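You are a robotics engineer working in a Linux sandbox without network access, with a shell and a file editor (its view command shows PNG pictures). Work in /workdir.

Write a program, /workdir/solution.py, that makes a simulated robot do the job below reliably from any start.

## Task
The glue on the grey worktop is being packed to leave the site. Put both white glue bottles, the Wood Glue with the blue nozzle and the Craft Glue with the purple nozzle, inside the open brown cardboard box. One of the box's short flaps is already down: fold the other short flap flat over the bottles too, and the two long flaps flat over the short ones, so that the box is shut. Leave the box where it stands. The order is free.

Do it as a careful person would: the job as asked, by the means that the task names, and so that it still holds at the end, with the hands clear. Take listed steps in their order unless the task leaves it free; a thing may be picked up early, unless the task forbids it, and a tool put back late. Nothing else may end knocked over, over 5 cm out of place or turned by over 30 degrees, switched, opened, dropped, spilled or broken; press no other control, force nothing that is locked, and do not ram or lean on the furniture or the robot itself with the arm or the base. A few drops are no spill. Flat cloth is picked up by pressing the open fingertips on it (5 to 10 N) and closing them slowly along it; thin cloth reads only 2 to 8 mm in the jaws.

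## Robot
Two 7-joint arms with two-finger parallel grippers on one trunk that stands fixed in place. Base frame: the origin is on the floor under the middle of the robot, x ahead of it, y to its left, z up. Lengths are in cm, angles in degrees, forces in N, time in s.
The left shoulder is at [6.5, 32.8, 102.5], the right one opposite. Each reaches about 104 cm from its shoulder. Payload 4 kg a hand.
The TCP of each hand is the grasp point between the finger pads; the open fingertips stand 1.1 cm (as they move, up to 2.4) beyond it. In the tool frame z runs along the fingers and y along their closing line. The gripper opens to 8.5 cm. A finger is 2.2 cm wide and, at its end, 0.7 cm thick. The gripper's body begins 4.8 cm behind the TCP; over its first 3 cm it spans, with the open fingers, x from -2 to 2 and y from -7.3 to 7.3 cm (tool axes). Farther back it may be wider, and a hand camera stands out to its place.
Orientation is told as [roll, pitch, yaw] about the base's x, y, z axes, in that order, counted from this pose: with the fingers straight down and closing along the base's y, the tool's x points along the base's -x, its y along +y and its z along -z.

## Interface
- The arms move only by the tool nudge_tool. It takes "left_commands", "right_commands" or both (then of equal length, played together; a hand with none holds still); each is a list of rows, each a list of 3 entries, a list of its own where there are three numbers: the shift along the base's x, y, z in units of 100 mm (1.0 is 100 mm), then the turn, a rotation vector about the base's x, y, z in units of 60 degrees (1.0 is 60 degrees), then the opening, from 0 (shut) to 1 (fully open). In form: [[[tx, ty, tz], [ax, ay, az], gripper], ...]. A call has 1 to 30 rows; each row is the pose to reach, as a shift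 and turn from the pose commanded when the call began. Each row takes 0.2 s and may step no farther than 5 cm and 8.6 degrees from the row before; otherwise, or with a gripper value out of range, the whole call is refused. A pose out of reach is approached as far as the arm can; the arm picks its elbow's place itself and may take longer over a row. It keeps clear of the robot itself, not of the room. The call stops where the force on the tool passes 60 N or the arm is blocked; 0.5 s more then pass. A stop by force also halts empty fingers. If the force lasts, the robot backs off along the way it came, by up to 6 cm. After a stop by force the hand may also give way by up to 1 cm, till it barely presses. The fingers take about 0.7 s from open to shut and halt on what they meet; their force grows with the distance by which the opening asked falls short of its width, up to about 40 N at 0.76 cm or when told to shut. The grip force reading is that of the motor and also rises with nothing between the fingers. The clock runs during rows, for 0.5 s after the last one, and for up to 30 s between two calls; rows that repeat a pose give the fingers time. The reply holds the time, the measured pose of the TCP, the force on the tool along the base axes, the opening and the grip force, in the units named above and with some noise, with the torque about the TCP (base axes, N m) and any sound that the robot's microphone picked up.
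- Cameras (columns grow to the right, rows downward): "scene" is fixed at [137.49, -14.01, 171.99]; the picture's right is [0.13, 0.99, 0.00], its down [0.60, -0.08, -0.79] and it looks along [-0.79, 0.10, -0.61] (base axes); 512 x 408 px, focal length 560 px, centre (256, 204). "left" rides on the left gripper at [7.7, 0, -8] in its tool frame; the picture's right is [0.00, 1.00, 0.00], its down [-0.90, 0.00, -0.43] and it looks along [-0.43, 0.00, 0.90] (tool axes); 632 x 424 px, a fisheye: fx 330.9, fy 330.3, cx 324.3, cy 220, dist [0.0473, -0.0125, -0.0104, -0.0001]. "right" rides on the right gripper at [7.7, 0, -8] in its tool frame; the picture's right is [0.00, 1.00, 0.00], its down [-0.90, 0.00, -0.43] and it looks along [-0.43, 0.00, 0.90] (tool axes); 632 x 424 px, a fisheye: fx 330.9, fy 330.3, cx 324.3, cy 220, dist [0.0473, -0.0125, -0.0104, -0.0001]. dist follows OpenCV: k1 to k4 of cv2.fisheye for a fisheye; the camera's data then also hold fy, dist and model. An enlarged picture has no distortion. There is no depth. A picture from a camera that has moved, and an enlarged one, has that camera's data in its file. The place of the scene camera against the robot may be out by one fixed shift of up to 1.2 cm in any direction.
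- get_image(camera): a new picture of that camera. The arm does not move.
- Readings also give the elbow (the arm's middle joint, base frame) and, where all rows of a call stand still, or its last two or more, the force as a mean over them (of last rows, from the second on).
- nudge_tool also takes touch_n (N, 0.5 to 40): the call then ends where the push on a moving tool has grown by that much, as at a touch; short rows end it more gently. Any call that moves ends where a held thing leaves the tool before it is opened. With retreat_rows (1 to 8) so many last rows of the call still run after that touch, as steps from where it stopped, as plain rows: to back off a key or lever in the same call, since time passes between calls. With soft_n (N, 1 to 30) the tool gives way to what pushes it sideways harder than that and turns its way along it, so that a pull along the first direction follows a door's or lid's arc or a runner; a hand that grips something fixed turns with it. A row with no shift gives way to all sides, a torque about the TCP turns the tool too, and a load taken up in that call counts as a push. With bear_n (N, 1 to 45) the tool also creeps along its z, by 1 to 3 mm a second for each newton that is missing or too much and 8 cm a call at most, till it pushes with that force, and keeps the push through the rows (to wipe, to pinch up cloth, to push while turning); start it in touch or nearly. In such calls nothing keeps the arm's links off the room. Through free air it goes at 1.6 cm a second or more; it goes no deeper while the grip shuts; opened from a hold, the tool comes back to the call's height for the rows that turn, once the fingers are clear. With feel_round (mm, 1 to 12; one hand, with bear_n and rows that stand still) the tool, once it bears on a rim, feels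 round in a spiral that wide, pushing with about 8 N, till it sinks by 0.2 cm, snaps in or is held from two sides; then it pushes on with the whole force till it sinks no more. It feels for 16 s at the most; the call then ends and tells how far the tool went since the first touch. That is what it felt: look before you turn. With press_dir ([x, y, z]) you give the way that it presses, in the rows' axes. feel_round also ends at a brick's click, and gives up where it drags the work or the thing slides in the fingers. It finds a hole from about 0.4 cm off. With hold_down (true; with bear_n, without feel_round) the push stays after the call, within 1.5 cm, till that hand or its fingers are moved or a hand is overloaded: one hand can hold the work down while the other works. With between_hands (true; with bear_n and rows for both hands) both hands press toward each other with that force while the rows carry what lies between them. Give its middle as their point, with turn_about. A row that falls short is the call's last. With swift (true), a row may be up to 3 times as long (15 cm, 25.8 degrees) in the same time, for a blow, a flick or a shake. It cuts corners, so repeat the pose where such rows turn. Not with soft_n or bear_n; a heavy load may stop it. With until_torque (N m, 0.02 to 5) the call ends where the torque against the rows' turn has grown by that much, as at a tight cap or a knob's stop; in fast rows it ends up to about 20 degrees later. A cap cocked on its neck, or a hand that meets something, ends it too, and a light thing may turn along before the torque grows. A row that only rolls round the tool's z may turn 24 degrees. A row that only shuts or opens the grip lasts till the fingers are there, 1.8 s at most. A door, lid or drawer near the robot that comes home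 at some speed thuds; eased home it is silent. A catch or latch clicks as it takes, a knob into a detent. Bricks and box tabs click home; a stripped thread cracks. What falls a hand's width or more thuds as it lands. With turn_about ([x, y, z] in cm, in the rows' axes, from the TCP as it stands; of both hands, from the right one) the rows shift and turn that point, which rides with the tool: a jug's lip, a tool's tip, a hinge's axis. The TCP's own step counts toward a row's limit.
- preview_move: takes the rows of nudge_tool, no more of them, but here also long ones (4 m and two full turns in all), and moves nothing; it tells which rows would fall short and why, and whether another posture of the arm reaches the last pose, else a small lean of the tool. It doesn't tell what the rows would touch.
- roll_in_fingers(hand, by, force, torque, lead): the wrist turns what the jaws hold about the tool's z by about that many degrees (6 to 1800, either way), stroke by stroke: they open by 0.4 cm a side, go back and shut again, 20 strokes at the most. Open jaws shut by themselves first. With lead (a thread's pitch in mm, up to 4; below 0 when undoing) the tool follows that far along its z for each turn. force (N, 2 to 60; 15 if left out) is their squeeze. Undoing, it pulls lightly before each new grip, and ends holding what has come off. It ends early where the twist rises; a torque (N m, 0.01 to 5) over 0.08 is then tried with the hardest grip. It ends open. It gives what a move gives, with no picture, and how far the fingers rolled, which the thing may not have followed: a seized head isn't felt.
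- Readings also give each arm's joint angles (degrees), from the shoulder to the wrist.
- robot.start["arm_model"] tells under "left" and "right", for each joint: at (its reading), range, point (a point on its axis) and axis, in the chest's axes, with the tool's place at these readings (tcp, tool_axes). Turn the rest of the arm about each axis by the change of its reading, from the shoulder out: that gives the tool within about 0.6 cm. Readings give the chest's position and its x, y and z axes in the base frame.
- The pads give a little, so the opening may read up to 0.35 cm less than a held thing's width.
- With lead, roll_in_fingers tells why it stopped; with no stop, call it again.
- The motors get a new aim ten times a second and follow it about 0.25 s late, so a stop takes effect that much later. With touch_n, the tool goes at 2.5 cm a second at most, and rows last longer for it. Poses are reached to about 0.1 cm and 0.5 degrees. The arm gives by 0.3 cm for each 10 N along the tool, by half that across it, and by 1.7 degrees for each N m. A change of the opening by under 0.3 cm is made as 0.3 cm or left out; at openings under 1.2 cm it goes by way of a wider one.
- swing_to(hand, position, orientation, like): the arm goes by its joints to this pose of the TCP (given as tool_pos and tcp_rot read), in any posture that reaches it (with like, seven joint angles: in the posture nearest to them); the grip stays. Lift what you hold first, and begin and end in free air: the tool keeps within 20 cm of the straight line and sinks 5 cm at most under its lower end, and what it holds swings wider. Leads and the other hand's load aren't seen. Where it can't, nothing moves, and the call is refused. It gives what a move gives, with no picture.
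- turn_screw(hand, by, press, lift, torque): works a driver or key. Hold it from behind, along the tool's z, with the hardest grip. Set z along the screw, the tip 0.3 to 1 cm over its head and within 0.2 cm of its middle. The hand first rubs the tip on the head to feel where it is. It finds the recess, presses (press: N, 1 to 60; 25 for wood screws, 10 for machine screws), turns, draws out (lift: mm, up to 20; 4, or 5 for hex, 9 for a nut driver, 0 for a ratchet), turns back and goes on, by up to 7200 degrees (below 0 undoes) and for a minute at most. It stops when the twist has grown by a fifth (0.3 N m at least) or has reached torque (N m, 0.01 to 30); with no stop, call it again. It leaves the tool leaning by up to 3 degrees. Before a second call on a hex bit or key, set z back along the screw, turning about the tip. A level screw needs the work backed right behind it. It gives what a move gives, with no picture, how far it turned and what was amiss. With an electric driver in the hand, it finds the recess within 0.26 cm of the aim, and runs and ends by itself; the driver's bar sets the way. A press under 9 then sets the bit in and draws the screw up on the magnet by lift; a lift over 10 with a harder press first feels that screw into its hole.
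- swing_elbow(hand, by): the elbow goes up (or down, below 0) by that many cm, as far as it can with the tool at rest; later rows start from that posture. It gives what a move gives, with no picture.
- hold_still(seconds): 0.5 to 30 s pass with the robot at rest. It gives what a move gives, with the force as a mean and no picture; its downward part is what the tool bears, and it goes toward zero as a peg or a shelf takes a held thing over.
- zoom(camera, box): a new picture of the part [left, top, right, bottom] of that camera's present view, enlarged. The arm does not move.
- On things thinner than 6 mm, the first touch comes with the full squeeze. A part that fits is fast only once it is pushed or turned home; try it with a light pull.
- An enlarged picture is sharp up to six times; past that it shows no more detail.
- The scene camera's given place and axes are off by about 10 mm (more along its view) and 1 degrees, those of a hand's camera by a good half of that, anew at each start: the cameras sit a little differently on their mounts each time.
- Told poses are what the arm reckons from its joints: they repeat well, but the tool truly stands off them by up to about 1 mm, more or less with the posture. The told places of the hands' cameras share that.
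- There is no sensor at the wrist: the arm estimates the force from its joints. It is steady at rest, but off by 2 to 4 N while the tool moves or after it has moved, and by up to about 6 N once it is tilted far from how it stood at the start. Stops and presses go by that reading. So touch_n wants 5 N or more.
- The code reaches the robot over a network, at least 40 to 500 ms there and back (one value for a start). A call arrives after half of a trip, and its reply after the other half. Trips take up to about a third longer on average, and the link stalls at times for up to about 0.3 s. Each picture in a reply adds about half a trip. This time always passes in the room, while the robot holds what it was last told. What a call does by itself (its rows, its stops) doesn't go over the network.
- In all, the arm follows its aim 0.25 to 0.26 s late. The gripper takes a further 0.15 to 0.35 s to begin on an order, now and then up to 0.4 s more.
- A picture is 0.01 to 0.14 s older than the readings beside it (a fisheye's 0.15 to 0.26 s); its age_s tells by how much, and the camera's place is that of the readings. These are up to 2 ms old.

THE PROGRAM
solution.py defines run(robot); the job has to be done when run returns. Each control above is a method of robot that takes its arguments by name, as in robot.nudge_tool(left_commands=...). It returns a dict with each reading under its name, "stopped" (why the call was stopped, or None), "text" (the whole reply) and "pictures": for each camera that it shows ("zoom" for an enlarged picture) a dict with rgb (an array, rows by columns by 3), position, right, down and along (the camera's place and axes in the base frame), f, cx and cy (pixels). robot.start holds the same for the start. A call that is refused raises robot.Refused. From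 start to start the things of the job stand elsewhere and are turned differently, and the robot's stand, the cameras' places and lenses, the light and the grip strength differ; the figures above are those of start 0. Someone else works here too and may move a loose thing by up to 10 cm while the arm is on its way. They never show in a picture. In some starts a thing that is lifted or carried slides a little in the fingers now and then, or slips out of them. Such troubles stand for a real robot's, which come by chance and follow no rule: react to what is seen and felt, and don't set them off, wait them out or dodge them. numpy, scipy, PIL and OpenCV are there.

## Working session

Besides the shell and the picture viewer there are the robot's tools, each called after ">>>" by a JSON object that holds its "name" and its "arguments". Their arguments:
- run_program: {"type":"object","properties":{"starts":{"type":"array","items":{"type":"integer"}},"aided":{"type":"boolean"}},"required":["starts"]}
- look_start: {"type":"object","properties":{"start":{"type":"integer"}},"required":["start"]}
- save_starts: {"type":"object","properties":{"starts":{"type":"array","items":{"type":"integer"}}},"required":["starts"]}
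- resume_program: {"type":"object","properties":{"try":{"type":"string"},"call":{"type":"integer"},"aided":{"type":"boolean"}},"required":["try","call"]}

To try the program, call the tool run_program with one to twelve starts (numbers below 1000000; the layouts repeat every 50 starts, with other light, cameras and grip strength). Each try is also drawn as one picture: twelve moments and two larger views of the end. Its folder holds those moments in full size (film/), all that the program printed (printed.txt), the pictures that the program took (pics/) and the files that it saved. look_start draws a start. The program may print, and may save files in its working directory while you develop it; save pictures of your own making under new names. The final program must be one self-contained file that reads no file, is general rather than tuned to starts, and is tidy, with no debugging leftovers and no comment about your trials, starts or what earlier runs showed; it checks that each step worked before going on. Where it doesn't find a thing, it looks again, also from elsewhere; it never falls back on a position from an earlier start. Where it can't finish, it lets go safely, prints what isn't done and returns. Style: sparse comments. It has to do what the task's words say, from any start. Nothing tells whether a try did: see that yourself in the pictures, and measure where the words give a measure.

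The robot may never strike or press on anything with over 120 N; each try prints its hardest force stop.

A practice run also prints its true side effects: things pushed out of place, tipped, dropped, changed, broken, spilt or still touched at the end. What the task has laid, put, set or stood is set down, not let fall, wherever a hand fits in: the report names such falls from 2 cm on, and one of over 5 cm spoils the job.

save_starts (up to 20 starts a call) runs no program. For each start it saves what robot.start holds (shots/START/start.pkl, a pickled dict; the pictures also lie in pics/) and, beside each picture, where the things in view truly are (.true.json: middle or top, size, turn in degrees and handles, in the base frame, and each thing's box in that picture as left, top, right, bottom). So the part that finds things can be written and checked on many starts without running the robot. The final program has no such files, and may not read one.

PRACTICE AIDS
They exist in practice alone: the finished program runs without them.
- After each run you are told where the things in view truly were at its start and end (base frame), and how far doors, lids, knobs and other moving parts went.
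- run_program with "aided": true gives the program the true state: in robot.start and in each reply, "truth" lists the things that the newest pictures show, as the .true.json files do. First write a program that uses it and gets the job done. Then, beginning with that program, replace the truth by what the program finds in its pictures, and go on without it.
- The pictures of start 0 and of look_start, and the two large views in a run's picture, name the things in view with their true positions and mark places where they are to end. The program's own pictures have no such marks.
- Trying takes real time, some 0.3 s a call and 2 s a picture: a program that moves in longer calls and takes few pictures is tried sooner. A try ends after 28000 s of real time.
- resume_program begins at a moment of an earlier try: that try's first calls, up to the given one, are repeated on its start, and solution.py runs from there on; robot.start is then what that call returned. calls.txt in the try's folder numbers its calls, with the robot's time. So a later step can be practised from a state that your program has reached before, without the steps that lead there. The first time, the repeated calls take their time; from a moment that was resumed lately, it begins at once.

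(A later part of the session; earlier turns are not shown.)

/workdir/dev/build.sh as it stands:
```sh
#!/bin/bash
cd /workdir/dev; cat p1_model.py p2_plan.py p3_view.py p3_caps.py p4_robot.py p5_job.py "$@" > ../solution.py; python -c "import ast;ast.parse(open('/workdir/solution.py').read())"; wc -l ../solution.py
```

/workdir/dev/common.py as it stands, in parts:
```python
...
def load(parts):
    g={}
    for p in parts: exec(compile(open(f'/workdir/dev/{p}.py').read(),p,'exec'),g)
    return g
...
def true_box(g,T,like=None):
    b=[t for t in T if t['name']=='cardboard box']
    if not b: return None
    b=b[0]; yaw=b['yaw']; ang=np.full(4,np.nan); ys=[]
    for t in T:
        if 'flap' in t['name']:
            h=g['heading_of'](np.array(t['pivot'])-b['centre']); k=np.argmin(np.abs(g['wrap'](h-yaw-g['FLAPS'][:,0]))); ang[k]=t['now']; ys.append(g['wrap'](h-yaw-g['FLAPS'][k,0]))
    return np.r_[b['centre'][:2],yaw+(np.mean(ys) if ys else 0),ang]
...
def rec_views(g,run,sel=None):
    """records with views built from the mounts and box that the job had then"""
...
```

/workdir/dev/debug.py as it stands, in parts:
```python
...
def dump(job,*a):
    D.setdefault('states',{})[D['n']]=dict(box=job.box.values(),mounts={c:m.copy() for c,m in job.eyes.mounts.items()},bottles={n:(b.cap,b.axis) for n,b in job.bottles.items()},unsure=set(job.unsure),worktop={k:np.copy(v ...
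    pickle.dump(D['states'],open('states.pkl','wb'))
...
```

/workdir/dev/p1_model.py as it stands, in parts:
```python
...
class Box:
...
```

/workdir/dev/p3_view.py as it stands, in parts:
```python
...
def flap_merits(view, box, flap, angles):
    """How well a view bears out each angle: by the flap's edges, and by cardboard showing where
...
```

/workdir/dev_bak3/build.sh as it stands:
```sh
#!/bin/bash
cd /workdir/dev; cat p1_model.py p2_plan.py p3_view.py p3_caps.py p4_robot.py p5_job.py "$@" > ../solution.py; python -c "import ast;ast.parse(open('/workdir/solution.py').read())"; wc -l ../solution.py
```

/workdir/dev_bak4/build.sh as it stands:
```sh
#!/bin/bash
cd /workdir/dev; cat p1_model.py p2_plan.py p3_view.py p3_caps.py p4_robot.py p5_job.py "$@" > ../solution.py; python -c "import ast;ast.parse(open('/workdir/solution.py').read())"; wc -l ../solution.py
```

>>> {"name": "run_program", "arguments": {"starts": [1003,1516,1565,1561,1556,303,45], "aided": true}}

```text
start 1003: the program ran to its end; ended at 322 s after 137 calls; force stops 0; side effects: none; picture: runs/034_start1003/film.png
truly, at the start (base frame, cm): glue bottle middle [92.9, 34.2, 98.7], turned -70.0 degrees; cardboard box middle [71.0, 2.6, 101.3], turned -87.0 degrees; glue bottle middle [95.5, -41.9, 98.7], turned 41.0 degrees; cardboard box right flap middle [72.3, -19.5, 118.7], turned to 30.1 degrees (shut -90.0, open 60.0); cardboard box back flap middle [89.5, 3.7, 118.0], turned to 45.2 degrees (shut -90.0, open 60.0); cardboard box front flap middle [52.5, 1.5, 118.0], turned to 45.2 degrees (shut -90.0, open 60.0); cardboard box left flap middle [70.3, 14.4, 112.7], turned to -90.0 degrees (shut -90.0, open 60.0)
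truly, at the end (base frame, cm): cardboard box middle [71.0, 2.6, 101.3], turned -87.0 degrees; cardboard box right flap middle [71.7, -9.2, 112.7], turned to -90.0 degrees (shut -90.0, open 60.0); cardboard box back flap middle [77.9, 3.0, 113.2], turned to -90.0 degrees (shut -90.0, open 60.0); cardboard box front flap middle [64.1, 2.2, 113.2], turned to -90.0 degrees (shut -90.0, open 60.0); cardboard box left flap middle [70.3, 14.4, 112.7], turned to -90.0 degrees (shut -90.0, open 60.0)
truly, parts that move: cardboard box right flap turns from -90 (shut) to 60 (open) degrees: 30.1 at the start, -90 to 30.1 on the way, -90 at the end; cardboard box back flap turns from -90 (shut) to 60 (open) degrees: 45.2 at the start, -90 to 45.6 on the way, -90 at the end; cardboard box front flap turns from -90 (shut) to 60 (open) degrees: 45.2 at the start, -90 to 45.4 on the way, -90 at the end; cardboard box left flap turns from -90 (shut) to 60 (open) degrees: -90 at the start, -90 to -90 on the way, -90 at the end; cordless brad nailer safety nose slides from 0 (shut) to 8 (open) mm: -0 at the start, -0 to -0 on the way, -0 at the end; cordless glue gun trigger slides from 0 (shut) to 16 (open) mm: -0 at the start, -0 to -0 on the way, -0 at the end; cordless glue gun switch slides from 0 (shut) to 12 (open) mm: 0 at the start, 0 to 0 on the way, 0 at the end; cordless brad nailer trigger slides from 0 (shut) to 7 (open) mm: -0 at the start, -0 to -0 on the way, -0 at the end
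Both bottles are in the box and it is shut.
321s/1087s Wl:3/0.70 | Cr:5/0.70 | f0r>-90:0.01 | f2l>-90:0.01 | f1l>-90:0.69

start 1516: the program ran to its end; ended at 790 s after 342 calls; force stops 0; side effects: none; picture: runs/034_start1516/film.png
truly, at the start (base frame, cm): glue bottle middle [89.5, 29.9, 98.7], turned 159.0 degrees; cardboard box middle [68.3, 8.6, 101.3], turned 88.0 degrees; glue bottle middle [84.3, -40.4, 98.7], turned 100.0 degrees; cardboard box right flap middle [69.0, 30.7, 118.7], turned to 30.1 degrees (shut -90.0, open 60.0); cardboard box back flap middle [49.8, 9.2, 118.0], turned to 45.2 degrees (shut -90.0, open 60.0); cardboard box front flap middle [86.8, 8.0, 118.0], turned to 45.2 degrees (shut -90.0, open 60.0); cardboard box left flap middle [67.9, -3.2, 112.7], turned to -90.0 degrees (shut -90.0, open 60.0)
truly, at the end (base frame, cm): glue bottle middle [75.3, 7.3, 99.3], turned 155.0 degrees; cardboard box middle [68.3, 8.6, 101.3], turned 88.0 degrees; cardboard box right flap middle [68.7, 20.4, 112.7], turned to -90.0 degrees (shut -90.0, open 60.0); cardboard box back flap middle [61.4, 8.8, 113.2], turned to -90.0 degrees (shut -90.0, open 60.0); cardboard box front flap middle [75.2, 8.4, 113.2], turned to -90.0 degrees (shut -90.0, open 60.0)
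truly, parts that move: cardboard box right flap turns from -90 (shut) to 60 (open) degrees: 30.1 at the start, -90 to 30.1 on the way, -90 at the end; cardboard box back flap turns from -90 (shut) to 60 (open) degrees: 45.2 at the start, -90 to 45.5 on the way, -90 at the end; cardboard box front flap turns from -90 (shut) to 60 (open) degrees: 45.2 at the start, -90 to 45.6 on the way, -90 at the end; cardboard box left flap turns from -90 (shut) to 60 (open) degrees: -90 at the start, -90 to -90 on the way, -90 at the end; cordless brad nailer safety nose slides from 0 (shut) to 8 (open) mm: -0 at the start, -0 to -0 on the way, -0 at the end; cordless glue gun trigger slides from 0 (shut) to 16 (open) mm: -0 at the start, -0 to -0 on the way, -0 at the end; cordless glue gun switch slides from 0 (shut) to 12 (open) mm: 0 at the start, 0 to 0 on the way, 0 at the end; sealant gun trigger slides from 0 (shut) to 28 (open) mm: -0 at the start, -0 to -0 on the way, -0 at the end
Both bottles are in the box and it is shut.
790s/2431s Wl-STAGE:1/0.70 | Wl:3/0.40 | BOX 2 [ 68.3   8.6  88.   29.5  45.3  45.  -90. ] > [ 68.3   8.6  88.  -90.   45.3  45.  -90. ] true [68.3, 8.6] 88.0 [30.1, 45.2, 45.2] | TROUBLE no way on with the Wood Glue call 94 | STOP stopped in row 7 (left hand): the held thing left the tool; the commanded pose is now the measured one call 95 | FALL W [38 -9 12] | settled [ 68.3   8.6  88.   29.5  45.3  45.  -90. ] false alarms 1 | located Wood Glue True [92.2 36.1 91.9][ 91 -42   0] | Wl-DRAG:1/0.08 | located Wood Glue True [70.7 39.2 92.1][ 90 -44   0] | Wl-up-STAGE:2/0.62 | STOP stopped in row 10 (left hand): the held thing left the tool; the commanded pose is now the measured one call 158 | FALL W [38  0  4] | located Wood Glue True [77.3 37.5 92.2][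 64 -77   0] | Wl-up-STAGE:6/0.97 | Wl:3/0.37 | STOP stopped in row 14 (left hand): the held thing left the tool; the commanded pose is now the measured one call 215 | FALL W [33  0 33] | Wl:3/0.44 | Cr:2/0.33 | STOP stopped in row 5 (right hand): the held thing left the tool; the commanded pose is now the measured one call 264 | FALL C [-44 -15   7] | Cr:3/0.33 | f0l>-90:0.03 | f1r>-90:0.02 | f2r>-90:0.68

start 1565: the program ran to its end; ended at 622 s after 264 calls; force stops 0; side effects: none; picture: runs/034_start1565/film.png
truly, at the start (base frame, cm): glue bottle middle [59.2, 57.7, 98.7], turned -81.0 degrees; cardboard box middle [67.1, 11.9, 101.3], turned 110.0 degrees; glue bottle middle [56.1, -18.7, 98.7], turned 13.0 degrees; cardboard box right flap middle [59.4, 32.7, 118.7], turned to 30.1 degrees (shut -90.0, open 60.0); cardboard box back flap middle [49.7, 5.5, 118.0], turned to 45.2 degrees (shut -90.0, open 60.0); cardboard box front flap middle [84.5, 18.3, 118.0], turned to 45.2 degrees (shut -90.0, open 60.0)
truly, at the end (base frame, cm): cardboard box middle [67.1, 11.9, 101.3], turned 110.0 degrees; cardboard box right flap middle [63.0, 23.0, 112.7], turned to -90.0 degrees (shut -90.0, open 60.0); cardboard box back flap middle [60.6, 9.5, 113.2], turned to -90.0 degrees (shut -90.0, open 60.0); cardboard box front flap middle [73.6, 14.3, 113.2], turned to -90.0 degrees (shut -90.0, open 60.0)
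truly, parts that move: cardboard box right flap turns from -90 (shut) to 60 (open) degrees: 30.1 at the start, -90 to 36.1 on the way, -90 at the end; cardboard box back flap turns from -90 (shut) to 60 (open) degrees: 45.2 at the start, -90 to 45.6 on the way, -90 at the end; cardboard box front flap turns from -90 (shut) to 60 (open) degrees: 45.2 at the start, -90 to 45.8 on the way, -90 at the end; cardboard box left flap turns from -90 (shut) to 60 (open) degrees: -90 at the start, -90 to -90 on the way, -90 at the end; cordless brad nailer safety nose slides from 0 (shut) to 8 (open) mm: -0 at the start, -0 to -0 on the way, -0 at the end; cordless glue gun trigger slides from 0 (shut) to 16 (open) mm: -0 at the start, -0 to -0 on the way, -0 at the end; sealant gun rod slides from 0 (shut) to 135 (open) mm: 0 at the start, 0 to 0 on the way, 0 at the end; cordless brad nailer trigger slides from 0 (shut) to 7 (open) mm: -0 at the start, -0 to -0 on the way, -0 at the end
Both bottles are in the box and it is shut.
622s/1849s BOX 1 [ 67.2  12.  110.3  29.7  45.5  44.5 -90. ] > [ 67.2  12.  110.3 -82.5  45.5  44.5 -90. ] true [67.1, 11.9] 110.0 [30.1, 45.2, 45.2] | settled [ 67.2  12.  110.3  29.7  45.5  44.5 -90. ] false alarms 1 | BOX 3 [ 67.2  12.  110.3  29.7  45.5  44.5 -90. ] > [ 67.2  12.  110.3 -90.   45.5  44.5 -90. ] true [67.1, 11.9] 110.0 [30.1, 45.2, 45.2] | f0r*>35:0.70 | TROUBLE right arm: no clear way call 63 | settled [ 67.2  12.  110.3  29.7  45.5  44.5 -90. ] false alarms 2 | Wl:3/0.34 | BOX 2 [ 67.2  12.  110.3  29.7  45.5  44.5 -90. ] > [ 67.2  12.  110.3 -47.5  45.5  44.5 -90. ] true [67.1, 11.9] 110.0 [30.1, 45.2, 45.2] | BOX 1 [ 67.2  12.  110.3 -47.5  45.5  44.5 -90. ] > [ 67.2  12.  110.3 -77.5  45.5  44.5 -90. ] true [67.1, 11.9] 110.0 [-36.3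, 45.3, 45.3] | BOX 7 [ 67.2  12.  110.3 -77.5  45.5  44.5 -90. ] > [ 67.2  12.  110.3 -35.   45.5  44.5 -90. ] true [67.1, 11.9] 110.0 [-36.3, 45.3, 45.3] | settled [ 67.2  12.  110.3 -35.   45.5  44.5 -90. ] false alarms 2 | f0r>35:0.00 | Cr:3/0.35 | STOP stopped in row 3 (right hand): the held thing left the tool; the commanded pose is now the measured one call 166 | TROUBLE the Craft Glue was gripped badly call 167 | GONE C [ 56.1 -18.8 106.6] pic 71 | FALL C [-25  21   3] | BOX 1 [ 67.2  12.  110.3  35.   45.5  44.5 -90. ] > [ 67.2  12.  110.3 -55.   45.5  44.5 -90. ] true [67.1, 11.9] 110.0 [36.0, 45.4, 45.4] | settled [ 67.2  12.  110.3  35.   45.5  44.5 -90. ] false alarms 3 | Cr:2/0.33 | f0l>-90:0.02 | f1l>-90:0.03 | f2l>-90:0.63

start 1561: the program ran to its end; ended at 387 s after 179 calls; force stops 0; side effects: none; picture: runs/034_start1561/film.png
truly, at the start (base frame, cm): glue bottle middle [60.0, 48.4, 98.7], turned 87.0 degrees; cardboard box middle [68.0, 8.1, 101.3], turned 98.0 degrees; glue bottle middle [71.9, -52.7, 98.7], turned -22.0 degrees; cardboard box right flap middle [64.9, 30.0, 118.7], turned to 30.1 degrees (shut -90.0, open 60.0); cardboard box back flap middle [49.7, 5.5, 118.0], turned to 45.2 degrees (shut -90.0, open 60.0); cardboard box front flap middle [86.3, 10.7, 118.0], turned to 45.2 degrees (shut -90.0, open 60.0); cardboard box left flap middle [69.7, -3.6, 112.7], turned to -90.0 degrees (shut -90.0, open 60.0)
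truly, at the end (base frame, cm): cardboard box middle [68.0, 8.1, 101.3], turned 98.0 degrees; cardboard box right flap middle [66.3, 19.8, 112.7], turned to -90.0 degrees (shut -90.0, open 60.0); cardboard box back flap middle [61.2, 7.1, 113.2], turned to -90.0 degrees (shut -90.0, open 60.0); cardboard box front flap middle [74.8, 9.1, 113.2], turned to -90.0 degrees (shut -90.0, open 60.0)
truly, parts that move: cardboard box right flap turns from -90 (shut) to 60 (open) degrees: 30.1 at the start, -90 to 30.1 on the way, -90 at the end; cardboard box back flap turns from -90 (shut) to 60 (open) degrees: 45.2 at the start, -90 to 45.4 on the way, -90 at the end; cardboard box front flap turns from -90 (shut) to 60 (open) degrees: 45.2 at the start, -90 to 45.6 on the way, -90 at the end; cardboard box left flap turns from -90 (shut) to 60 (open) degrees: -90 at the start, -90 to -90 on the way, -90 at the end; cordless glue gun trigger slides from 0 (shut) to 16 (open) mm: -0 at the start, -0 to -0 on the way, -0 at the end; cordless brad nailer safety nose slides from 0 (shut) to 8 (open) mm: -0 at the start, -0 to -0 on the way, -0 at the end; sealant gun rod slides from 0 (shut) to 135 (open) mm: 0 at the start, 0 to 0 on the way, 0 at the end; sealant gun trigger slides from 0 (shut) to 28 (open) mm: -0 at the start, -0 to -0 on the way, -0 at the end
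Both bottles are in the box and it is shut.
387s/1287s BOX 1 [ 68.    8.1  98.   29.8  45.4  44.8 -90. ] > [ 68.    8.1  98.  -35.   45.4  44.8 -90. ] true [68.0, 8.1] 98.0 [30.1, 45.2, 45.2] | settled [ 68.    8.1  98.   29.8  45.4  44.8 -90. ] false alarms 1 | BOX 3 [ 68.    8.1  98.   29.8  45.4  44.8 -90. ] > [ 68.    8.1  98.  -50.   45.4  44.8 -90. ] true [68.0, 8.1] 98.0 [30.1, 45.2, 45.2] | f0r>35:0.01 | BOX 2 [ 68.    8.1  98.  -50.   45.4  44.8 -90. ] > [ 68.    8.1  98.   30.   45.4  44.8 -90. ] true [68.0, 8.1] 98.0 [30.1, 45.2, 45.2, -90.0] | Wl:3/0.33 | settled [ 68.    8.1  98.   30.   45.4  44.8 -90. ] false alarms 2 | Cr:2/0.19 | f0l>-90:0.02 | f1l>-90:0.02 | f2l>-90:0.67

start 1556: the program ran to its end; ended at 637 s after 270 calls; force stops 0; side effects: none; picture: runs/034_start1556/film.png
truly, at the start (base frame, cm): glue bottle middle [58.4, 57.3, 98.7], turned 60.0 degrees; cardboard box middle [70.9, 13.6, 101.3], turned -1.0 degrees; glue bottle middle [61.3, -13.1, 98.7], turned -164.0 degrees; cardboard box right flap middle [93.0, 13.0, 118.7], turned to 30.1 degrees (shut -90.0, open 60.0); cardboard box back flap middle [71.4, 32.1, 118.0], turned to 45.2 degrees (shut -90.0, open 60.0); cardboard box front flap middle [70.4, -4.9, 118.0], turned to 45.2 degrees (shut -90.0, open 60.0)
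truly, at the end (base frame, cm): cardboard box middle [71.0, 13.7, 101.3], turned -1.0 degrees; cardboard box right flap middle [82.8, 13.4, 112.7], turned to -90.0 degrees (shut -90.0, open 60.0); cardboard box back flap middle [71.1, 20.6, 113.2], turned to -90.0 degrees (shut -90.0, open 60.0); cardboard box front flap middle [70.8, 6.8, 113.2], turned to -90.0 degrees (shut -90.0, open 60.0); cardboard box left flap middle [59.1, 13.9, 112.7], turned to -90.0 degrees (shut -90.0, open 60.0)
truly, parts that move: cardboard box right flap turns from -90 (shut) to 60 (open) degrees: 30.1 at the start, -90 to 30.6 on the way, -90 at the end; cardboard box back flap turns from -90 (shut) to 60 (open) degrees: 45.2 at the start, -90 to 45.8 on the way, -90 at the end; cardboard box front flap turns from -90 (shut) to 60 (open) degrees: 45.2 at the start, -90 to 60 on the way, -90 at the end; cardboard box left flap turns from -90 (shut) to 60 (open) degrees: -90 at the start, -90 to -90 on the way, -90 at the end; cordless brad nailer safety nose slides from 0 (shut) to 8 (open) mm: -0 at the start, -0 to -0 on the way, -0 at the end; cordless glue gun trigger slides from 0 (shut) to 16 (open) mm: -0 at the start, -0 to -0 on the way, -0 at the end; cordless glue gun switch slides from 0 (shut) to 12 (open) mm: 0 at the start, 0 to 0 on the way, 0 at the end; sealant gun trigger slides from 0 (shut) to 28 (open) mm: -0 at the start, -0 to -0 on the way, -0 at the end
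Both bottles are in the box and it is shut.
637s/1958s BOX 1 [ 71.1  13.7  -1.7  29.7  44.3  45.4 -90. ] > [ 71.1  13.7  -1.7  50.   44.3  45.4 -90. ] true [70.9, 13.6] -1.0 [30.1, 45.2, 45.2, -90.0] | settled [ 71.1  13.7  -1.7  29.7  44.3  45.4 -90. ] false alarms 1 | BOX 3 [ 71.1  13.7  -1.7  29.7  44.3  45.4 -90. ] > [ 71.1  13.7  -1.7  37.5  44.3  45.4 -90. ] true [70.9, 13.6] -1.0 [30.1, 45.2, 45.2, -90.0] | BOX 3 [ 71.1  13.7  -1.7  37.5  44.3  45.4 -90. ] > [ 70.9  13.7  -1.6  30.5  45.5  45.6 -90. ] true [70.9, 13.6] -1.0 [30.1, 45.2, 45.2] | Wl:3/0.32 | settled [ 71.1  13.7  -1.7  29.7  44.3  45.4 -90. ] false alarms 2 | Cl:4/0.73 | BOX 2 [ 71.1  13.7  -1.7  29.7  44.3  45.4 -90. ] > [ 71.1  13.7  -1.7  37.5  44.3  45.4 -90. ] true [70.9, 13.6] -2.0 [30.1, 45.2, 45.2, -90.0] | BOX 2 [ 71.1  13.7  -1.7  37.5  44.3  45.4 -90. ] > [ 71.   13.8  -1.7  50.   44.4  46.1 -90. ] true [70.9, 13.6] -2.0 [30.1, 45.2, 45.2, -90.0] | TROUBLE no way on with the Craft Glue call 125 | settled [ 71.1  13.7  -1.7  29.7  44.3  45.4 -90. ] false alarms 3 | Cr:5/0.73 | BOX 1 [ 71.1  13.7  -1.7  29.7  44.3  45.4 -90. ] > [ 71.1  13.7  -1.7  37.5  44.3  45.4 -90. ] true [70.9, 13.6] -2.0 [30.1, 45.2, 45.2, -90.0] | settled [ 71.1  13.7  -1.7  29.7  44.3  45.4 -90. ] false alarms 4 | Cr:5/0.74 | f2l>58:0.01 | f0r*>-20:1.02 | TROUBLE no way found to turn the short flap call 218 | f0r*>-20:1.03 | TROUBLE no way found to turn the short flap call 219 | f0r*>-20:1.00 | f0l>-90:0.55 | f2r>-90:0.09 | f1l>-90:0.16

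start 303: the program ran to its end; ended at 466 s after 198 calls; force stops 0; side effects: none; picture: runs/034_start303/film.png
truly, at the start (base frame, cm): glue bottle middle [92.9, 34.2, 98.7], turned -70.0 degrees; cardboard box middle [71.0, 2.6, 101.3], turned -87.0 degrees; glue bottle middle [95.5, -41.9, 98.7], turned 41.0 degrees; cardboard box right flap middle [72.3, -19.5, 118.7], turned to 30.1 degrees (shut -90.0, open 60.0); cardboard box back flap middle [89.5, 3.7, 118.0], turned to 45.2 degrees (shut -90.0, open 60.0); cardboard box front flap middle [52.5, 1.5, 118.0], turned to 45.2 degrees (shut -90.0, open 60.0); cardboard box left flap middle [70.3, 14.4, 112.7], turned to -90.0 degrees (shut -90.0, open 60.0)
truly, at the end (base frame, cm): cardboard box middle [71.0, 2.6, 101.3], turned -87.0 degrees; cardboard box right flap middle [71.7, -9.2, 112.7], turned to -90.0 degrees (shut -90.0, open 60.0); cardboard box back flap middle [77.9, 3.0, 113.2], turned to -90.0 degrees (shut -90.0, open 60.0); cardboard box front flap middle [64.1, 2.2, 113.2], turned to -90.0 degrees (shut -90.0, open 60.0); cardboard box left flap middle [70.3, 14.4, 112.7], turned to -90.0 degrees (shut -90.0, open 60.0)
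truly, parts that move: cardboard box right flap turns from -90 (shut) to 60 (open) degrees: 30.1 at the start, -90 to 30.1 on the way, -90 at the end; cardboard box back flap turns from -90 (shut) to 60 (open) degrees: 45.2 at the start, -90 to 45.6 on the way, -90 at the end; cardboard box front flap turns from -90 (shut) to 60 (open) degrees: 45.2 at the start, -90 to 45.4 on the way, -90 at the end; cardboard box left flap turns from -90 (shut) to 60 (open) degrees: -90 at the start, -90 to -90 on the way, -90 at the end; cordless brad nailer safety nose slides from 0 (shut) to 8 (open) mm: -0 at the start, -0 to -0 on the way, -0 at the end; cordless glue gun trigger slides from 0 (shut) to 16 (open) mm: -0 at the start, -0 to -0 on the way, -0 at the end; cordless glue gun switch slides from 0 (shut) to 12 (open) mm: 0 at the start, 0 to 0 on the way, 0 at the end; cordless glue gun stick slides from 0 (shut) to 55 (open) mm: -0 at the start, -0 to -0 on the way, -0 at the end
Both bottles are in the box and it is shut.
466s/1480s BOX 1 [ 70.8   2.6 -86.2  29.6  45.2  45.3 -90. ] > [ 70.8   2.6 -86.2  55.   45.2  45.3 -90. ] true [71.0, 2.6] -87.0 [30.1, 45.2, 45.2, -90.0] | settled [ 70.8   2.6 -86.2  29.6  45.2  45.3 -90. ] false alarms 1 | BOX 3 [ 70.8   2.6 -86.2  29.6  45.2  45.3 -90. ] > [ 70.9   2.4 -86.3  42.5  44.4  44.2 -90. ] true [71.0, 2.6] -87.0 [30.1, 45.2, 45.2, -90.0] | Wl:3/0.64 | BOX 2 [ 70.9   2.4 -86.3  42.5  44.4  44.2 -90. ] > [ 70.8   2.6 -86.4  37.3  44.8  45.  -90. ] true [71.0, 2.6] -87.0 [30.1, 45.2, 45.2, -90.0] | TROUBLE no way on with the Wood Glue call 81 | BOX 1 [ 70.8   2.6 -86.4  37.3  44.8  45.  -90. ] > [ 70.8   2.6 -86.4  55.   44.8  45.  -90. ] true [71.0, 2.6] -87.0 [30.1, 45.2, 45.2, -90.0] | settled [ 70.8   2.6 -86.2  29.6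  45.2  45.3 -90. ] false alarms 2 | Wl:3/0.67 | Cr:5/0.74 | f0r>-90:0.02 | f2r>-90:0.17 | f1l>-90:0.69

start 45: the program ran to its end; ended at 433 s after 159 calls; force stops 0; side effects: none; picture: runs/034_start45/film.png
truly, at the start (base frame, cm): glue bottle middle [63.0, 54.8, 98.7], turned 12.0 degrees; cardboard box middle [65.0, 25.6, 101.3], turned 3.0 degrees; glue bottle middle [60.3, -31.3, 98.7], turned 28.0 degrees; cardboard box right flap middle [87.1, 26.8, 118.7], turned to 30.1 degrees (shut -90.0, open 60.0); cardboard box back flap middle [64.0, 44.1, 118.0], turned to 45.2 degrees (shut -90.0, open 60.0); cardboard box front flap middle [66.0, 7.1, 118.0], turned to 45.2 degrees (shut -90.0, open 60.0)
truly, at the end (base frame, cm): cardboard box middle [65.0, 25.6, 101.3], turned 3.0 degrees; cardboard box right flap middle [76.8, 26.2, 112.7], turned to -90.0 degrees (shut -90.0, open 60.0); cardboard box back flap middle [64.7, 32.5, 113.2], turned to -90.0 degrees (shut -90.0, open 60.0); cardboard box front flap middle [65.4, 18.7, 113.2], turned to -90.0 degrees (shut -90.0, open 60.0); cardboard box left flap middle [53.2, 25.0, 112.7], turned to -90.0 degrees (shut -90.0, open 60.0)
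truly, parts that move: cardboard box right flap turns from -90 (shut) to 60 (open) degrees: 30.1 at the start, -90 to 30.2 on the way, -90 at the end; cardboard box back flap turns from -90 (shut) to 60 (open) degrees: 45.2 at the start, -90 to 60 on the way, -90 at the end; cardboard box front flap turns from -90 (shut) to 60 (open) degrees: 45.2 at the start, -90 to 45.6 on the way, -90 at the end; cardboard box left flap turns from -90 (shut) to 60 (open) degrees: -90 at the start, -90 to -90 on the way, -90 at the end; cordless brad nailer safety nose slides from 0 (shut) to 8 (open) mm: -0 at the start, -0 to -0 on the way, -0 at the end; cordless glue gun trigger slides from 0 (shut) to 16 (open) mm: -0 at the start, -0 to -0 on the way, -0 at the end; cordless glue gun switch slides from 0 (shut) to 12 (open) mm: 0 at the start, 0 to 0 on the way, 0 at the end; sealant gun rod slides from 0 (shut) to 135 (open) mm: 0 at the start, 0 to 0 on the way, 0 at the end
Both bottles are in the box and it is shut.
433s/1391s Wl:3/0.35 | Cl:3/0.32 | f1r>58:0.00 | f0l*>-20:0.73 | f0l>-90:0.32 | f2r>-90:0.14 | f1l>-90:0.13
```

```bash
cd /workdir/dev; ./build.sh; cat > t_alarm.py <<'EOF'
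from common import *
g=load(['p1_model','p2_plan','p3_view','p3_caps','p4_robot']); globals().update(g)
runs=[p.split('/')[3] for p in sorted(glob.glob('/workdir/runs/*/rec.pkl')) if p.split('/')[3]>='016' and p.split('/')[3][:3] not in('024','028')]
runs=runs[int(sys.argv[1])::2]
A=np.arange(-90,61,5.); out=[]
for run in runs:
    R=rec_views(g,run,lambda k,r:k>=9); last=np.array([30,45,45,-90.])
    for k,r in R.items():
        tb=true_box(g,r['truth'])
        if tb is not None: last=np.where(np.isnan(tb[3:]),last,tb[3:])
        c=r['caller']
        if r['cam']!='scene' or r['box'] is None or not(c.startswith('check_box') or c.startswith('locate')): continue
        V=[r['view']]
        for j in (k-1,k-2):
            if j in R and R[j]['cam']!='scene' and (c.startswith('locate') and R[j]['caller'].startswith('look/locate') or j==k-1 and R[j]['caller'].split('/')[0] in('carry','push') or j==k-1 and R[j]['caller'].startswith('look/push')): V.append(R[j]['view'])
            else: break
        if c.startswith('locate') and len(V)==1: continue
        kind='after' if len(V)>1 and R[k-1]['caller'].startswith('look/push') else c.split('/')[c.startswith('check_box')]
        T=Box(*r['box'][:3],last)
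        for f in range(3):
            if f==0 and last[1:3].min()<-45: continue
            M=np.array([flap_merits(v,T,f,np.r_[last[f],A]) for v in V])
            out.append((run,k,kind,f,last[:3].round(),M))
pickle.dump(out,open('/tmp/alarm%s.pkl'%sys.argv[1],'wb'))
EOF
time (python t_alarm.py 0 & python t_alarm.py 1; wait)
```

```text
2120 ../solution.py
real	5m29.847s
user	9m23.390s
sys	0m5.805s
```

```bash
cd /workdir/dev; grep -n "^class \|^def " p2_plan.py; sed -n '/^class Score/,/^def optimise/p' p1_model.py p2_plan.py | head -70; sed -n '/^class Stroke/,$p' p2_plan.py
```

```text
4:class Score:
25:def optimise(judge, seeds, scale, keep=8, rounds=18):
59:def carried(poses, spheres):
66:def keep_clear(score, world, points, radii, margin=(3.0, 0.8), skip=None, floor=True):
79:def link_spheres(arm, elbows, wrists):
85:def judge_arm(score, arm, q, poses, world):
101:def lead_in(arm, poses, steps=8):
107:def easing(world, ends, spheres, steps, margin):
115:def plan_transit(arm, world, goal, rng):
153:def plan_unfolding(arm, world, goal, rng):
177:def plan_view(arm, world, target, rng, distance, pitch, aside=0.0, roll=0.0, baseline=0.0):
205:def grasp_effort(arm, world, caps, tilts):
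218:class Carry:
382:class Drag:
435:def rank(plan):
439:def difficulty(route):
443:def best_of(plans, rng, n=900):
449:class Stroke:
class Score:
    """Residuals of a batch of candidates; a fault of 1 or more rules one out."""

    def __init__(self, n):
        self.parts, self.fault = [], np.zeros(n)

    def cost(self, residual):
        self.parts.append(residual.reshape(len(self.fault), -1).astype(np.float32))

    def limit(self, excess, room, weight=1.0):
        x = np.maximum(excess / room, 0).reshape(len(self.fault), -1)
        self.cost(weight * (x + 5 * np.maximum(x - 0.7, 0)))
        self.fault = np.maximum(self.fault, x.max(1))

    def residuals(self):
        return np.concatenate(self.parts, 1)

    def total(self):
        return sum(np.einsum("ij,ij->i", p, p) for p in self.parts)


def optimise(judge, seeds, scale, keep=8, rounds=18):
class Stroke:
    """Pushing a flap from its present angle to another, with the shut fingers or one open finger.

    The finger bears on the flap's face or, where the arm cannot get behind it, across an edge.
    The values are, for each of four stages: the fingertip's place along the hinge and up the flap,
    and the tool's heading, tilt and roll.
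    """
    SCALE = np.tile([1.5, 1.0, 10, 10, 15], 4).astype(float)
    RADIUS, STANDOFF = 1.1, 2.5

    def __init__(self, arm, world, flap, last, finger=0):
        self.arm, self.world, self.flap, self.finger = arm, world, flap, finger
        self.first, self.last = world.box.angles[flap], last
        self.width = FULL_OPENING if finger else 0.0
        self.tip = np.array([0, finger * (FULL_OPENING / 2 + 0.4), fingertip(self.width) - 1.0])
        self.values, self.cost, self.fault = None, np.inf, np.inf

    def contacts(self, v, steps):
        half, length = FLAPS[self.flap, 3:]
        stages = v.reshape(len(v), 4, 5)
        stages = np.concatenate([stages[:, :1], between(stages, [steps] * 3)], 1)
        angles = np.linspace(self.first, self.last, 3 * steps + 1)
        hinge, along, up, out = self.world.box.flap_frame(self.flap, angles)
        out = out * np.sign(self.first - self.last)
        s, r = stages[..., 0], stages[..., 1]
        poses = np.concatenate([np.zeros_like(stages[..., :3]), stages[..., 2:]], -1)
        axes = axes_of(poses)
        d = axes[..., 2]
        rising = np.maximum(dot(d, out), 0)
        room = np.stack([half - np.abs(s), length - r])
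        entering = np.maximum(np.stack([-np.sign(s) * (d @ along), -dot(d, up)]), 0.02)
        edge = np.argmin(room / entering, 0)[None]
        overlap, entering = (np.take_along_axis(a, edge, 0)[0] for a in (room, entering))
        purchase = np.maximum(entering / np.hypot(entering, rising), 0.3)
        off = np.clip(overlap / entering, 0, 4) * rising + (self.RADIUS + CARD / 2) / purchase
        poses[..., :3] = hinge + s[..., None] * along + r[..., None] * up + off[..., None] * out - axes @ self.tip
        # the finger comes in from beside the edge that it is to cross
        beside = np.where(edge[0, ..., None] == 0, np.sign(s)[..., None] * along, up)
        away = self.STANDOFF * unit(entering[..., None] * out + rising[..., None] * beside)
        before, after = shifted(poses[:, :1], away[:, :1]), shifted(poses[:, -1:], away[:, -1:])
        return (np.concatenate([before, poses, after], 1), np.r_[angles[0], angles, angles[-1]],
                room.min(0), r, purchase)

    def judge(self, v, steps=5):
        poses, angles, overlap, lever, purchase = self.contacts(v, steps)
        score, world = Score(len(v)), self.world
        spheres = hand_spheres(self.width)
        fingers = spheres[:, 2] > -5
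        points = carried(poses, spheres)
        margin = np.where(fingers, 1.0, 2.5), np.where(fingers, -0.1, 0.6)
        keep_clear(score, world, points, spheres[:, 3], margin, self.flap)
        rest = (np.arange(len(spheres)) > 3) | (spheres[:, 1] * self.finger < 0)
        gap = world.box.flap_distance(self.flap, *(points[..., i, rest] for i in range(3)), angles[:, None])
        wanted, room = np.where(fingers[rest], 0.2, 2.0), np.where(fingers[rest], 0.9, 1.6)
        score.limit(wanted - (gap - spheres[rest, 3]), room, 0.5)
        score.limit(2.2 - overlap, 1.6)
        score.limit(10.0 - lever, 3.5)
        score.limit(1.0 - purchase, 0.55)
        if self.last <= FLAT:
            score.limit(poses[:, -2, 4] - 45, 25.0)
        score.cost(np.diff(v.reshape(-1, 4, 5), axis=1) * [0.15, 0.2, 0.02, 0.02, 0.015])
        score.cost(v[:, 4::5] * 0.004)
        tallest = np.clip(0.0, *sorted([self.first, self.last]))
        swept = World(world.box.with_angle(self.flap, tallest), world.capsules, world.worktop)
        judge_arm(score, self.arm, lead_in(self.arm, poses[:, 0], 10), poses, swept)
        return score

    def solve(self, rng, n=900):
        half, length = FLAPS[self.flap, 3:]
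        hinge = self.world.box.flap_frame(self.flap, np.float64(0))[0]
        v = np.empty((n, 4, 5))
        at_edge, on_face = rng.choice([-1, 1], (n, 1)) * (half - 1.6), rng.uniform(3 - half, half - 3, (n, 1))
        v[..., 0] = np.where(rng.random((n, 1)) < 0.6, at_edge, on_face)
        v[..., 1] = length - 2.0
        f = np.linspace(0, 1, 4)
        turn = rng.uniform(-75, 75, (n, 1))
        v[..., 2] = heading_of(hinge - self.arm.shoulder) + turn * (1 - f * rng.uniform(0, 0.8, (n, 1)))
        v[..., 3] = rng.uniform(45, 105, (n, 1)) * (1 - f ** 2) + rng.uniform(35, 85, (n, 1)) * f ** 2
        v[..., 4] = rng.normal(80 * self.finger, 35, (n, 1))
        self.values, self.cost, self.fault = optimise(self.judge, v.reshape(n, -1), self.SCALE, n // 75, 22)
        if self.fault < 1:
            self.fault = self.judge(self.values[None], 12).fault[0]
        return self.fault < 1

    def path(self):
        return self.contacts(self.values[None], 12)[0][0]
```

```bash
cd /workdir/dev; cat > t_alarm2.py <<'EOF'
from common import *
from collections import Counter
out=sum((pickle.load(open('/tmp/alarm%d.pkl'%i,'rb')) for i in (0,1)),[]); A=np.arange(-90,61,5.)
print(Counter(o[2] for o in out))
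print('false alarms with the present rule:')
for run,k,kind,f,last,M in out:
    m=M.sum(0); n=len(M); best=np.argmax(m[1:])
    if m[1:].max()>m[0]+7+2*n and abs(A[best]-last[f])>7: print(' ',run[4:],k,kind,f,last[f],'->',A[best],'now',M[:,0],'alt',M[:,1+best])
print('a knock that happened (the model has the flap 40+ degrees more open than it is, or the reverse):')
for rule,fn in (('present',lambda m,j,n: m.max()>m[j]+7+2*n),('and <0',lambda m,j,n: m.max()>m[j]+7+2*n and m[j]<0),('and <-3',lambda m,j,n: m.max()>m[j]+7+2*n and m[j]<-3)):
    hit=Counter(); tot=Counter()
    for run,k,kind,f,last,M in out:
        m=M.sum(0); n=len(M)
        if last[f]<-10: j=1+np.argmin(np.abs(A-(30 if f==0 else 45))); key=(kind,'folded')
        else: j=1; key=(kind,'open')
        tot[key]+=1; hit[key]+=bool(fn(m,j,n))
    print(rule,{k:'%d/%d'%(hit[k],tot[k]) for k in sorted(tot)})
EOF
python t_alarm2.py
```

```text
Counter({'review_box': 1269, 'carry': 930, 'locate': 723, 'close_in': 516, 'push': 422, 'after': 357, 'drag': 87})
false alarms with the present rule:
  start101 9 review_box 0 30.0 -> 40.0 now [-22.8] alt [-0.2]
  start101 17 locate 0 30.0 -> 40.0 now [-22.8  30.5  35.8] alt [-0.1 28.3 37.1]
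  start101 18 close_in 0 30.0 -> 40.0 now [-22.8] alt [-0.]
  start101 23 carry 0 30.0 -> 40.0 now [-22.7   0. ] alt [-0.2  0. ]
  start101 25 carry 0 30.0 -> 50.0 now [-22.4  43.8] alt [-2.8 38.9]
  start101 26 review_box 0 30.0 -> 40.0 now [-23.] alt [-0.3]
  start101 30 locate 0 30.0 -> 40.0 now [-22.9  23.2  18.4] alt [-0.1 17.2 14.9]
  start101 33 locate 0 30.0 -> 40.0 now [-22.7   0.    0. ] alt [-0.3  0.   0. ]
  start101 39 locate 0 30.0 -> 40.0 now [-22.6   0.    0. ] alt [0. 0. 0.]
  start101 42 locate 0 30.0 -> 40.0 now [-19.5  24.4  28.5] alt [-0.1 22.4 28.2]
  start101 45 locate 0 30.0 -> 40.0 now [-22.4   0.    0. ] alt [-0.1  0.   0. ]
  start101 48 locate 0 30.0 -> 40.0 now [-23.1   0.    0. ] alt [-0.1  0.   0. ]
  start101 51 locate 0 30.0 -> 40.0 now [-21.2  23.8  25.4] alt [-0.3 21.5 23.3]
  start101 54 locate 0 30.0 -> 40.0 now [-22.1  13.8  13.6] alt [-0.1 14.9 13.2]
  start101 57 locate 0 30.0 -> 40.0 now [-23.   0.   0.] alt [-0.  0.  0.]
  start101 60 locate 0 30.0 -> 40.0 now [-22.4   1.8   4.7] alt [-0.2  1.8  4.6]
  start101 63 locate 0 30.0 -> 40.0 now [-22.8   0.    0. ] alt [-0.3  0.   0. ]
  start101 69 locate 0 30.0 -> 40.0 now [-22.6   0.    0. ] alt [-0.2  0.   0. ]
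  start101 70 drag 0 30.0 -> 40.0 now [-23.] alt [-0.2]
  start101 72 review_box 0 30.0 -> 40.0 now [-22.7] alt [-0.]
  start101 76 locate 0 30.0 -> 40.0 now [-23.    2.8   2.3] alt [-0.3  2.7  2.2]
  start101 77 close_in 0 30.0 -> 40.0 now [-23.] alt [-0.1]
  start101 82 review_box 0 30.0 -> 40.0 now [-22.7] alt [-0.1]
  start101 83 close_in 0 30.0 -> 40.0 now [-22.6] alt [-0.1]
  start101 88 carry 0 30.0 -> 40.0 now [-22.6   0. ] alt [-0.2  0. ]
  start101 90 carry 0 30.0 -> 40.0 now [-23.1  11.2] alt [-0.4  8.6]
  start101 94 review_box 0 30.0 -> 40.0 now [-22.6] alt [-0.2]
  start101 95 close_in 0 30.0 -> 40.0 now [-22.6] alt [-0.2]
  start101 100 carry 0 30.0 -> 40.0 now [-22.6   0. ] alt [-0.2 -0.3]
  start101 101 review_box 0 30.0 -> 40.0 now [-22.6] alt [-0.1]
  start101 108 locate 0 30.0 -> 40.0 now [-23.3   0.    0. ] alt [-0.3  0.   0. ]
  start101 111 locate 0 30.0 -> 40.0 now [-22.7   1.3   0.9] alt [-0.  -0.2  1.2]
  start101 114 locate 0 30.0 -> 40.0 now [-22.7   8.3   4.6] alt [-0.  -0.5  6.7]
  start101 118 drag 0 30.0 -> 40.0 now [-22.7] alt [-0.2]
  start101 120 review_box 0 30.0 -> 40.0 now [-22.7] alt [0.6]
  start101 124 locate 0 30.0 -> 40.0 now [-22.8   0.    0. ] alt [0.7 0.  0. ]
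  start101 125 close_in 0 30.0 -> 40.0 now [-22.6] alt [0.8]
  start101 130 review_box 0 30.0 -> 40.0 now [-22.6] alt [-0.3]
  start101 131 close_in 0 30.0 -> 40.0 now [-22.5] alt [-0.3]
  start101 136 carry 0 30.0 -> 40.0 now [-22.6   0. ] alt [-0.4  0. ]
  start101 138 carry 0 30.0 -> 40.0 now [-22.6   1.7] alt [-0.1  1.8]
  start101 142 review_box 0 30.0 -> 40.0 now [-22.5] alt [-0.2]
  start101 143 review_box 0 30.0 -> 40.0 now [-22.5] alt [-0.1]
  start101 145 push 0 30.0 -> 40.0 now [-19.8  11.2] alt [-0.2  6.7]
  start101 148 review_box 0 30.0 -> 40.0 now [-22.7] alt [-1.2]
  start101 149 review_box 0 30.0 -> 40.0 now [-22.7] alt [-1.3]
  start101 151 push 0 30.0 -> 40.0 now [-22.6  -6. ] alt [ -1.2 -15.2]
  start143 52 review_box 0 -19.0 -> -90.0 now [75.7] alt [88.9]
  start121 86 push 1 45.0 -> 60.0 now [ 2.4 12.3] alt [15.3 15.6]
  start126 58 push 0 30.0 -> 5.0 now [-5.9 -6.4] alt [39.3 -8.6]
  start1516 38 carry 0 30.0 -> -90.0 now [ 9.5 11.8] alt [11.1 22.3]
  start1516 72 locate 0 30.0 -> -90.0 now [13.1  7.5 10.9] alt [ 4.1 13.7 27.3]
  start1516 86 carry 0 30.0 -> -90.0 now [11.9  2.1] alt [33.1  1.9]
  start1561 10 review_box 0 30.0 -> -35.0 now [8.5] alt [21.7]
  start1561 21 locate 0 30.0 -> -50.0 now [8.5 0.  0. ] alt [22.8  0.   0. ]
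  start1561 28 close_in 0 30.0 -> -30.0 now [10.8] alt [23.9]
  start1561 33 carry 0 30.0 -> -30.0 now [11.9  0. ] alt [24.  0.]
  start1561 35 carry 0 30.0 -> -30.0 now [7.4 0.4] alt [22.  0.]
  start303 10 review_box 0 30.0 -> 55.0 now [-21.6] alt [1.1]
  start303 25 locate 0 30.0 -> 55.0 now [-21.4   0.    0. ] alt [1.4 0.  0. ]
  start303 26 close_in 0 30.0 -> 50.0 now [-20.8] alt [-3.9]
  start303 31 carry 0 30.0 -> 50.0 now [-20.7   0. ] alt [-4.  0.]
  start303 33 carry 0 30.0 -> 50.0 now [-21.   0.] alt [-4.1  0. ]
  start303 37 review_box 0 30.0 -> 55.0 now [-22.2] alt [0.2]
  start303 45 close_in 0 30.0 -> 55.0 now [-20.7] alt [1.2]
  start303 50 carry 0 30.0 -> 55.0 now [-21.   0.] alt [1.3 0. ]
  start303 52 carry 0 30.0 -> 55.0 now [-21.7   0. ] alt [1.3 0. ]
  start303 56 review_box 0 30.0 -> 55.0 now [-21.6] alt [1.3]
  start303 57 close_in 0 30.0 -> 55.0 now [-22.4] alt [3.5]
  start303 62 carry 0 30.0 -> 55.0 now [-20.5   0. ] alt [3.4 0. ]
  start303 66 carry 0 30.0 -> 55.0 now [-21.6  -5. ] alt [ 1.3 -5.3]
  start303 68 review_box 0 30.0 -> 55.0 now [-21.4] alt [1.5]
  start303 69 review_box 0 30.0 -> 55.0 now [-21.5] alt [1.4]
  start137 41 close_in 0 30.0 -> 15.0 now [-5.1] alt [4.1]
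  start137 46 review_box 0 30.0 -> 15.0 now [-5.3] alt [3.7]
  start137 80 close_in 0 30.0 -> 15.0 now [-5.3] alt [4.8]
  start137 90 close_in 0 30.0 -> 15.0 now [-5.2] alt [5.1]
  start142 47 review_box 0 -18.0 -> -90.0 now [58.5] alt [71.]
  start119 72 push 0 30.0 -> -10.0 now [-24.2  -7.8] alt [8.2 4.6]
  start119 72 push 2 45.0 -> 0.0 now [-22.5   1.5] alt [3.3 9.5]
  start124 58 push 0 30.0 -> 40.0 now [-5.9 -5.7] alt [17.1 -8.8]
  start124 58 push 1 45.0 -> 60.0 now [-6.   3.8] alt [10.6  4.6]
  start124 58 push 2 45.0 -> -15.0 now [ 0.8 10.4] alt [44.1  7.3]
  start128 58 push 1 45.0 -> 25.0 now [-36.4   8.8] alt [3.  9.9]
  start1556 10 review_box 0 30.0 -> 50.0 now [-16.2] alt [2.6]
  start1556 21 locate 0 30.0 -> 50.0 now [-16.2   0.    0. ] alt [2.4 0.  0. ]
  start1556 26 close_in 0 30.0 -> 50.0 now [-16.9] alt [4.2]
  start1556 31 carry 0 30.0 -> 50.0 now [-17.   0.] alt [3.9 0. ]
  start1556 33 carry 0 30.0 -> 50.0 now [-17.1   0. ] alt [3.4 0. ]
  start1556 35 carry 0 30.0 -> 50.0 now [-16.9  57.8] alt [ 4.2 49. ]
  start1556 37 review_box 0 30.0 -> 50.0 now [-17.] alt [3.4]
  start1556 45 close_in 0 30.0 -> 50.0 now [-16.2] alt [2.7]
  start1556 50 carry 0 30.0 -> 50.0 now [-16.2   0. ] alt [2.7 0. ]
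  start1556 52 carry 0 30.0 -> 50.0 now [-16.2   1.3] alt [ 2.7 -1.5]
  start1556 56 review_box 0 30.0 -> 50.0 now [-16.3] alt [2.7]
  start1556 64 close_in 0 30.0 -> 50.0 now [-16.1] alt [2.2]
  start1556 65 review_box 0 30.0 -> 50.0 now [-16.1] alt [2.5]
  start1556 73 close_in 0 30.0 -> 50.0 now [-16.2] alt [2.4]
  start1556 78 carry 0 30.0 -> 50.0 now [-16.1   0. ] alt [2.3 0. ]
  start1556 80 carry 0 30.0 -> 50.0 now [-16.2   8.3] alt [2.5 4.5]
  start1556 84 review_box 0 30.0 -> 50.0 now [-16.3] alt [2.5]
  start1556 85 review_box 0 30.0 -> 50.0 now [-16.3] alt [2.5]
  start1556 90 review_box 0 30.0 -> 50.0 now [-16.3] alt [2.4]
  start1556 91 review_box 0 30.0 -> 50.0 now [-16.3] alt [2.6]
  start1556 92 review_box 0 30.0 -> 50.0 now [-16.3] alt [2.5]
  start1565 10 review_box 0 30.0 -> -90.0 now [0.] alt [20.3]
  start1565 25 locate 0 30.0 -> -90.0 now [13.1 10.4 20.2] alt [30.5  5.5 22.4]
  start1565 26 review_box 0 30.0 -> -55.0 now [0.] alt [20.6]
  start1565 41 locate 0 30.0 -> -90.0 now [13.2 10.2 21.4] alt [30.7  5.5 23.1]
  start1565 47 carry 0 30.0 -> -55.0 now [8.4 0. ] alt [23.9  0. ]
  start1565 49 carry 0 30.0 -> -55.0 now [6.9 0. ] alt [21.7  0. ]
  start1565 72 review_box 0 36.0 -> -55.0 now [0.] alt [9.4]
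  start1565 84 close_in 0 36.0 -> -55.0 now [0.] alt [10.7]
  start1565 95 review_box 0 36.0 -> -55.0 now [0.] alt [10.]
  start1565 96 review_box 0 36.0 -> -55.0 now [0.] alt [9.8]
a knock that happened (the model has the flap 40+ degrees more open than it is, or the reverse):
present {('after', 'folded'): '182/182', ('after', 'open'): '175/175', ('carry', 'folded'): '1/1', ('carry', 'open'): '907/929', ('close_in', 'open'): '505/516', ('drag', 'open'): '87/87', ('locate', 'open'): '713/723', ('push', 'folded'): '96/96', ('push', 'open'): '326/326', ('review_box', 'folded'): '183/183', ('review_box', 'open'): '1077/1086'}
and <0 {('after', 'folded'): '180/182', ('after', 'open'): '171/175', ('carry', 'folded'): '1/1', ('carry', 'open'): '857/929', ('close_in', 'open'): '476/516', ('drag', 'open'): '85/87', ('locate', 'open'): '676/723', ('push', 'folded'): '94/96', ('push', 'open'): '314/326', ('review_box', 'folded'): '173/183', ('review_box', 'open'): '1021/1086'}
and <-3 {('after', 'folded'): '180/182', ('after', 'open'): '170/175', ('carry', 'folded'): '1/1', ('carry', 'open'): '841/929', ('close_in', 'open'): '466/516', ('drag', 'open'): '85/87', ('locate', 'open'): '671/723', ('push', 'folded'): '94/96', ('push', 'open'): '309/326', ('review_box', 'folded'): '172/183', ('review_box', 'open'): '998/1086'}
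```

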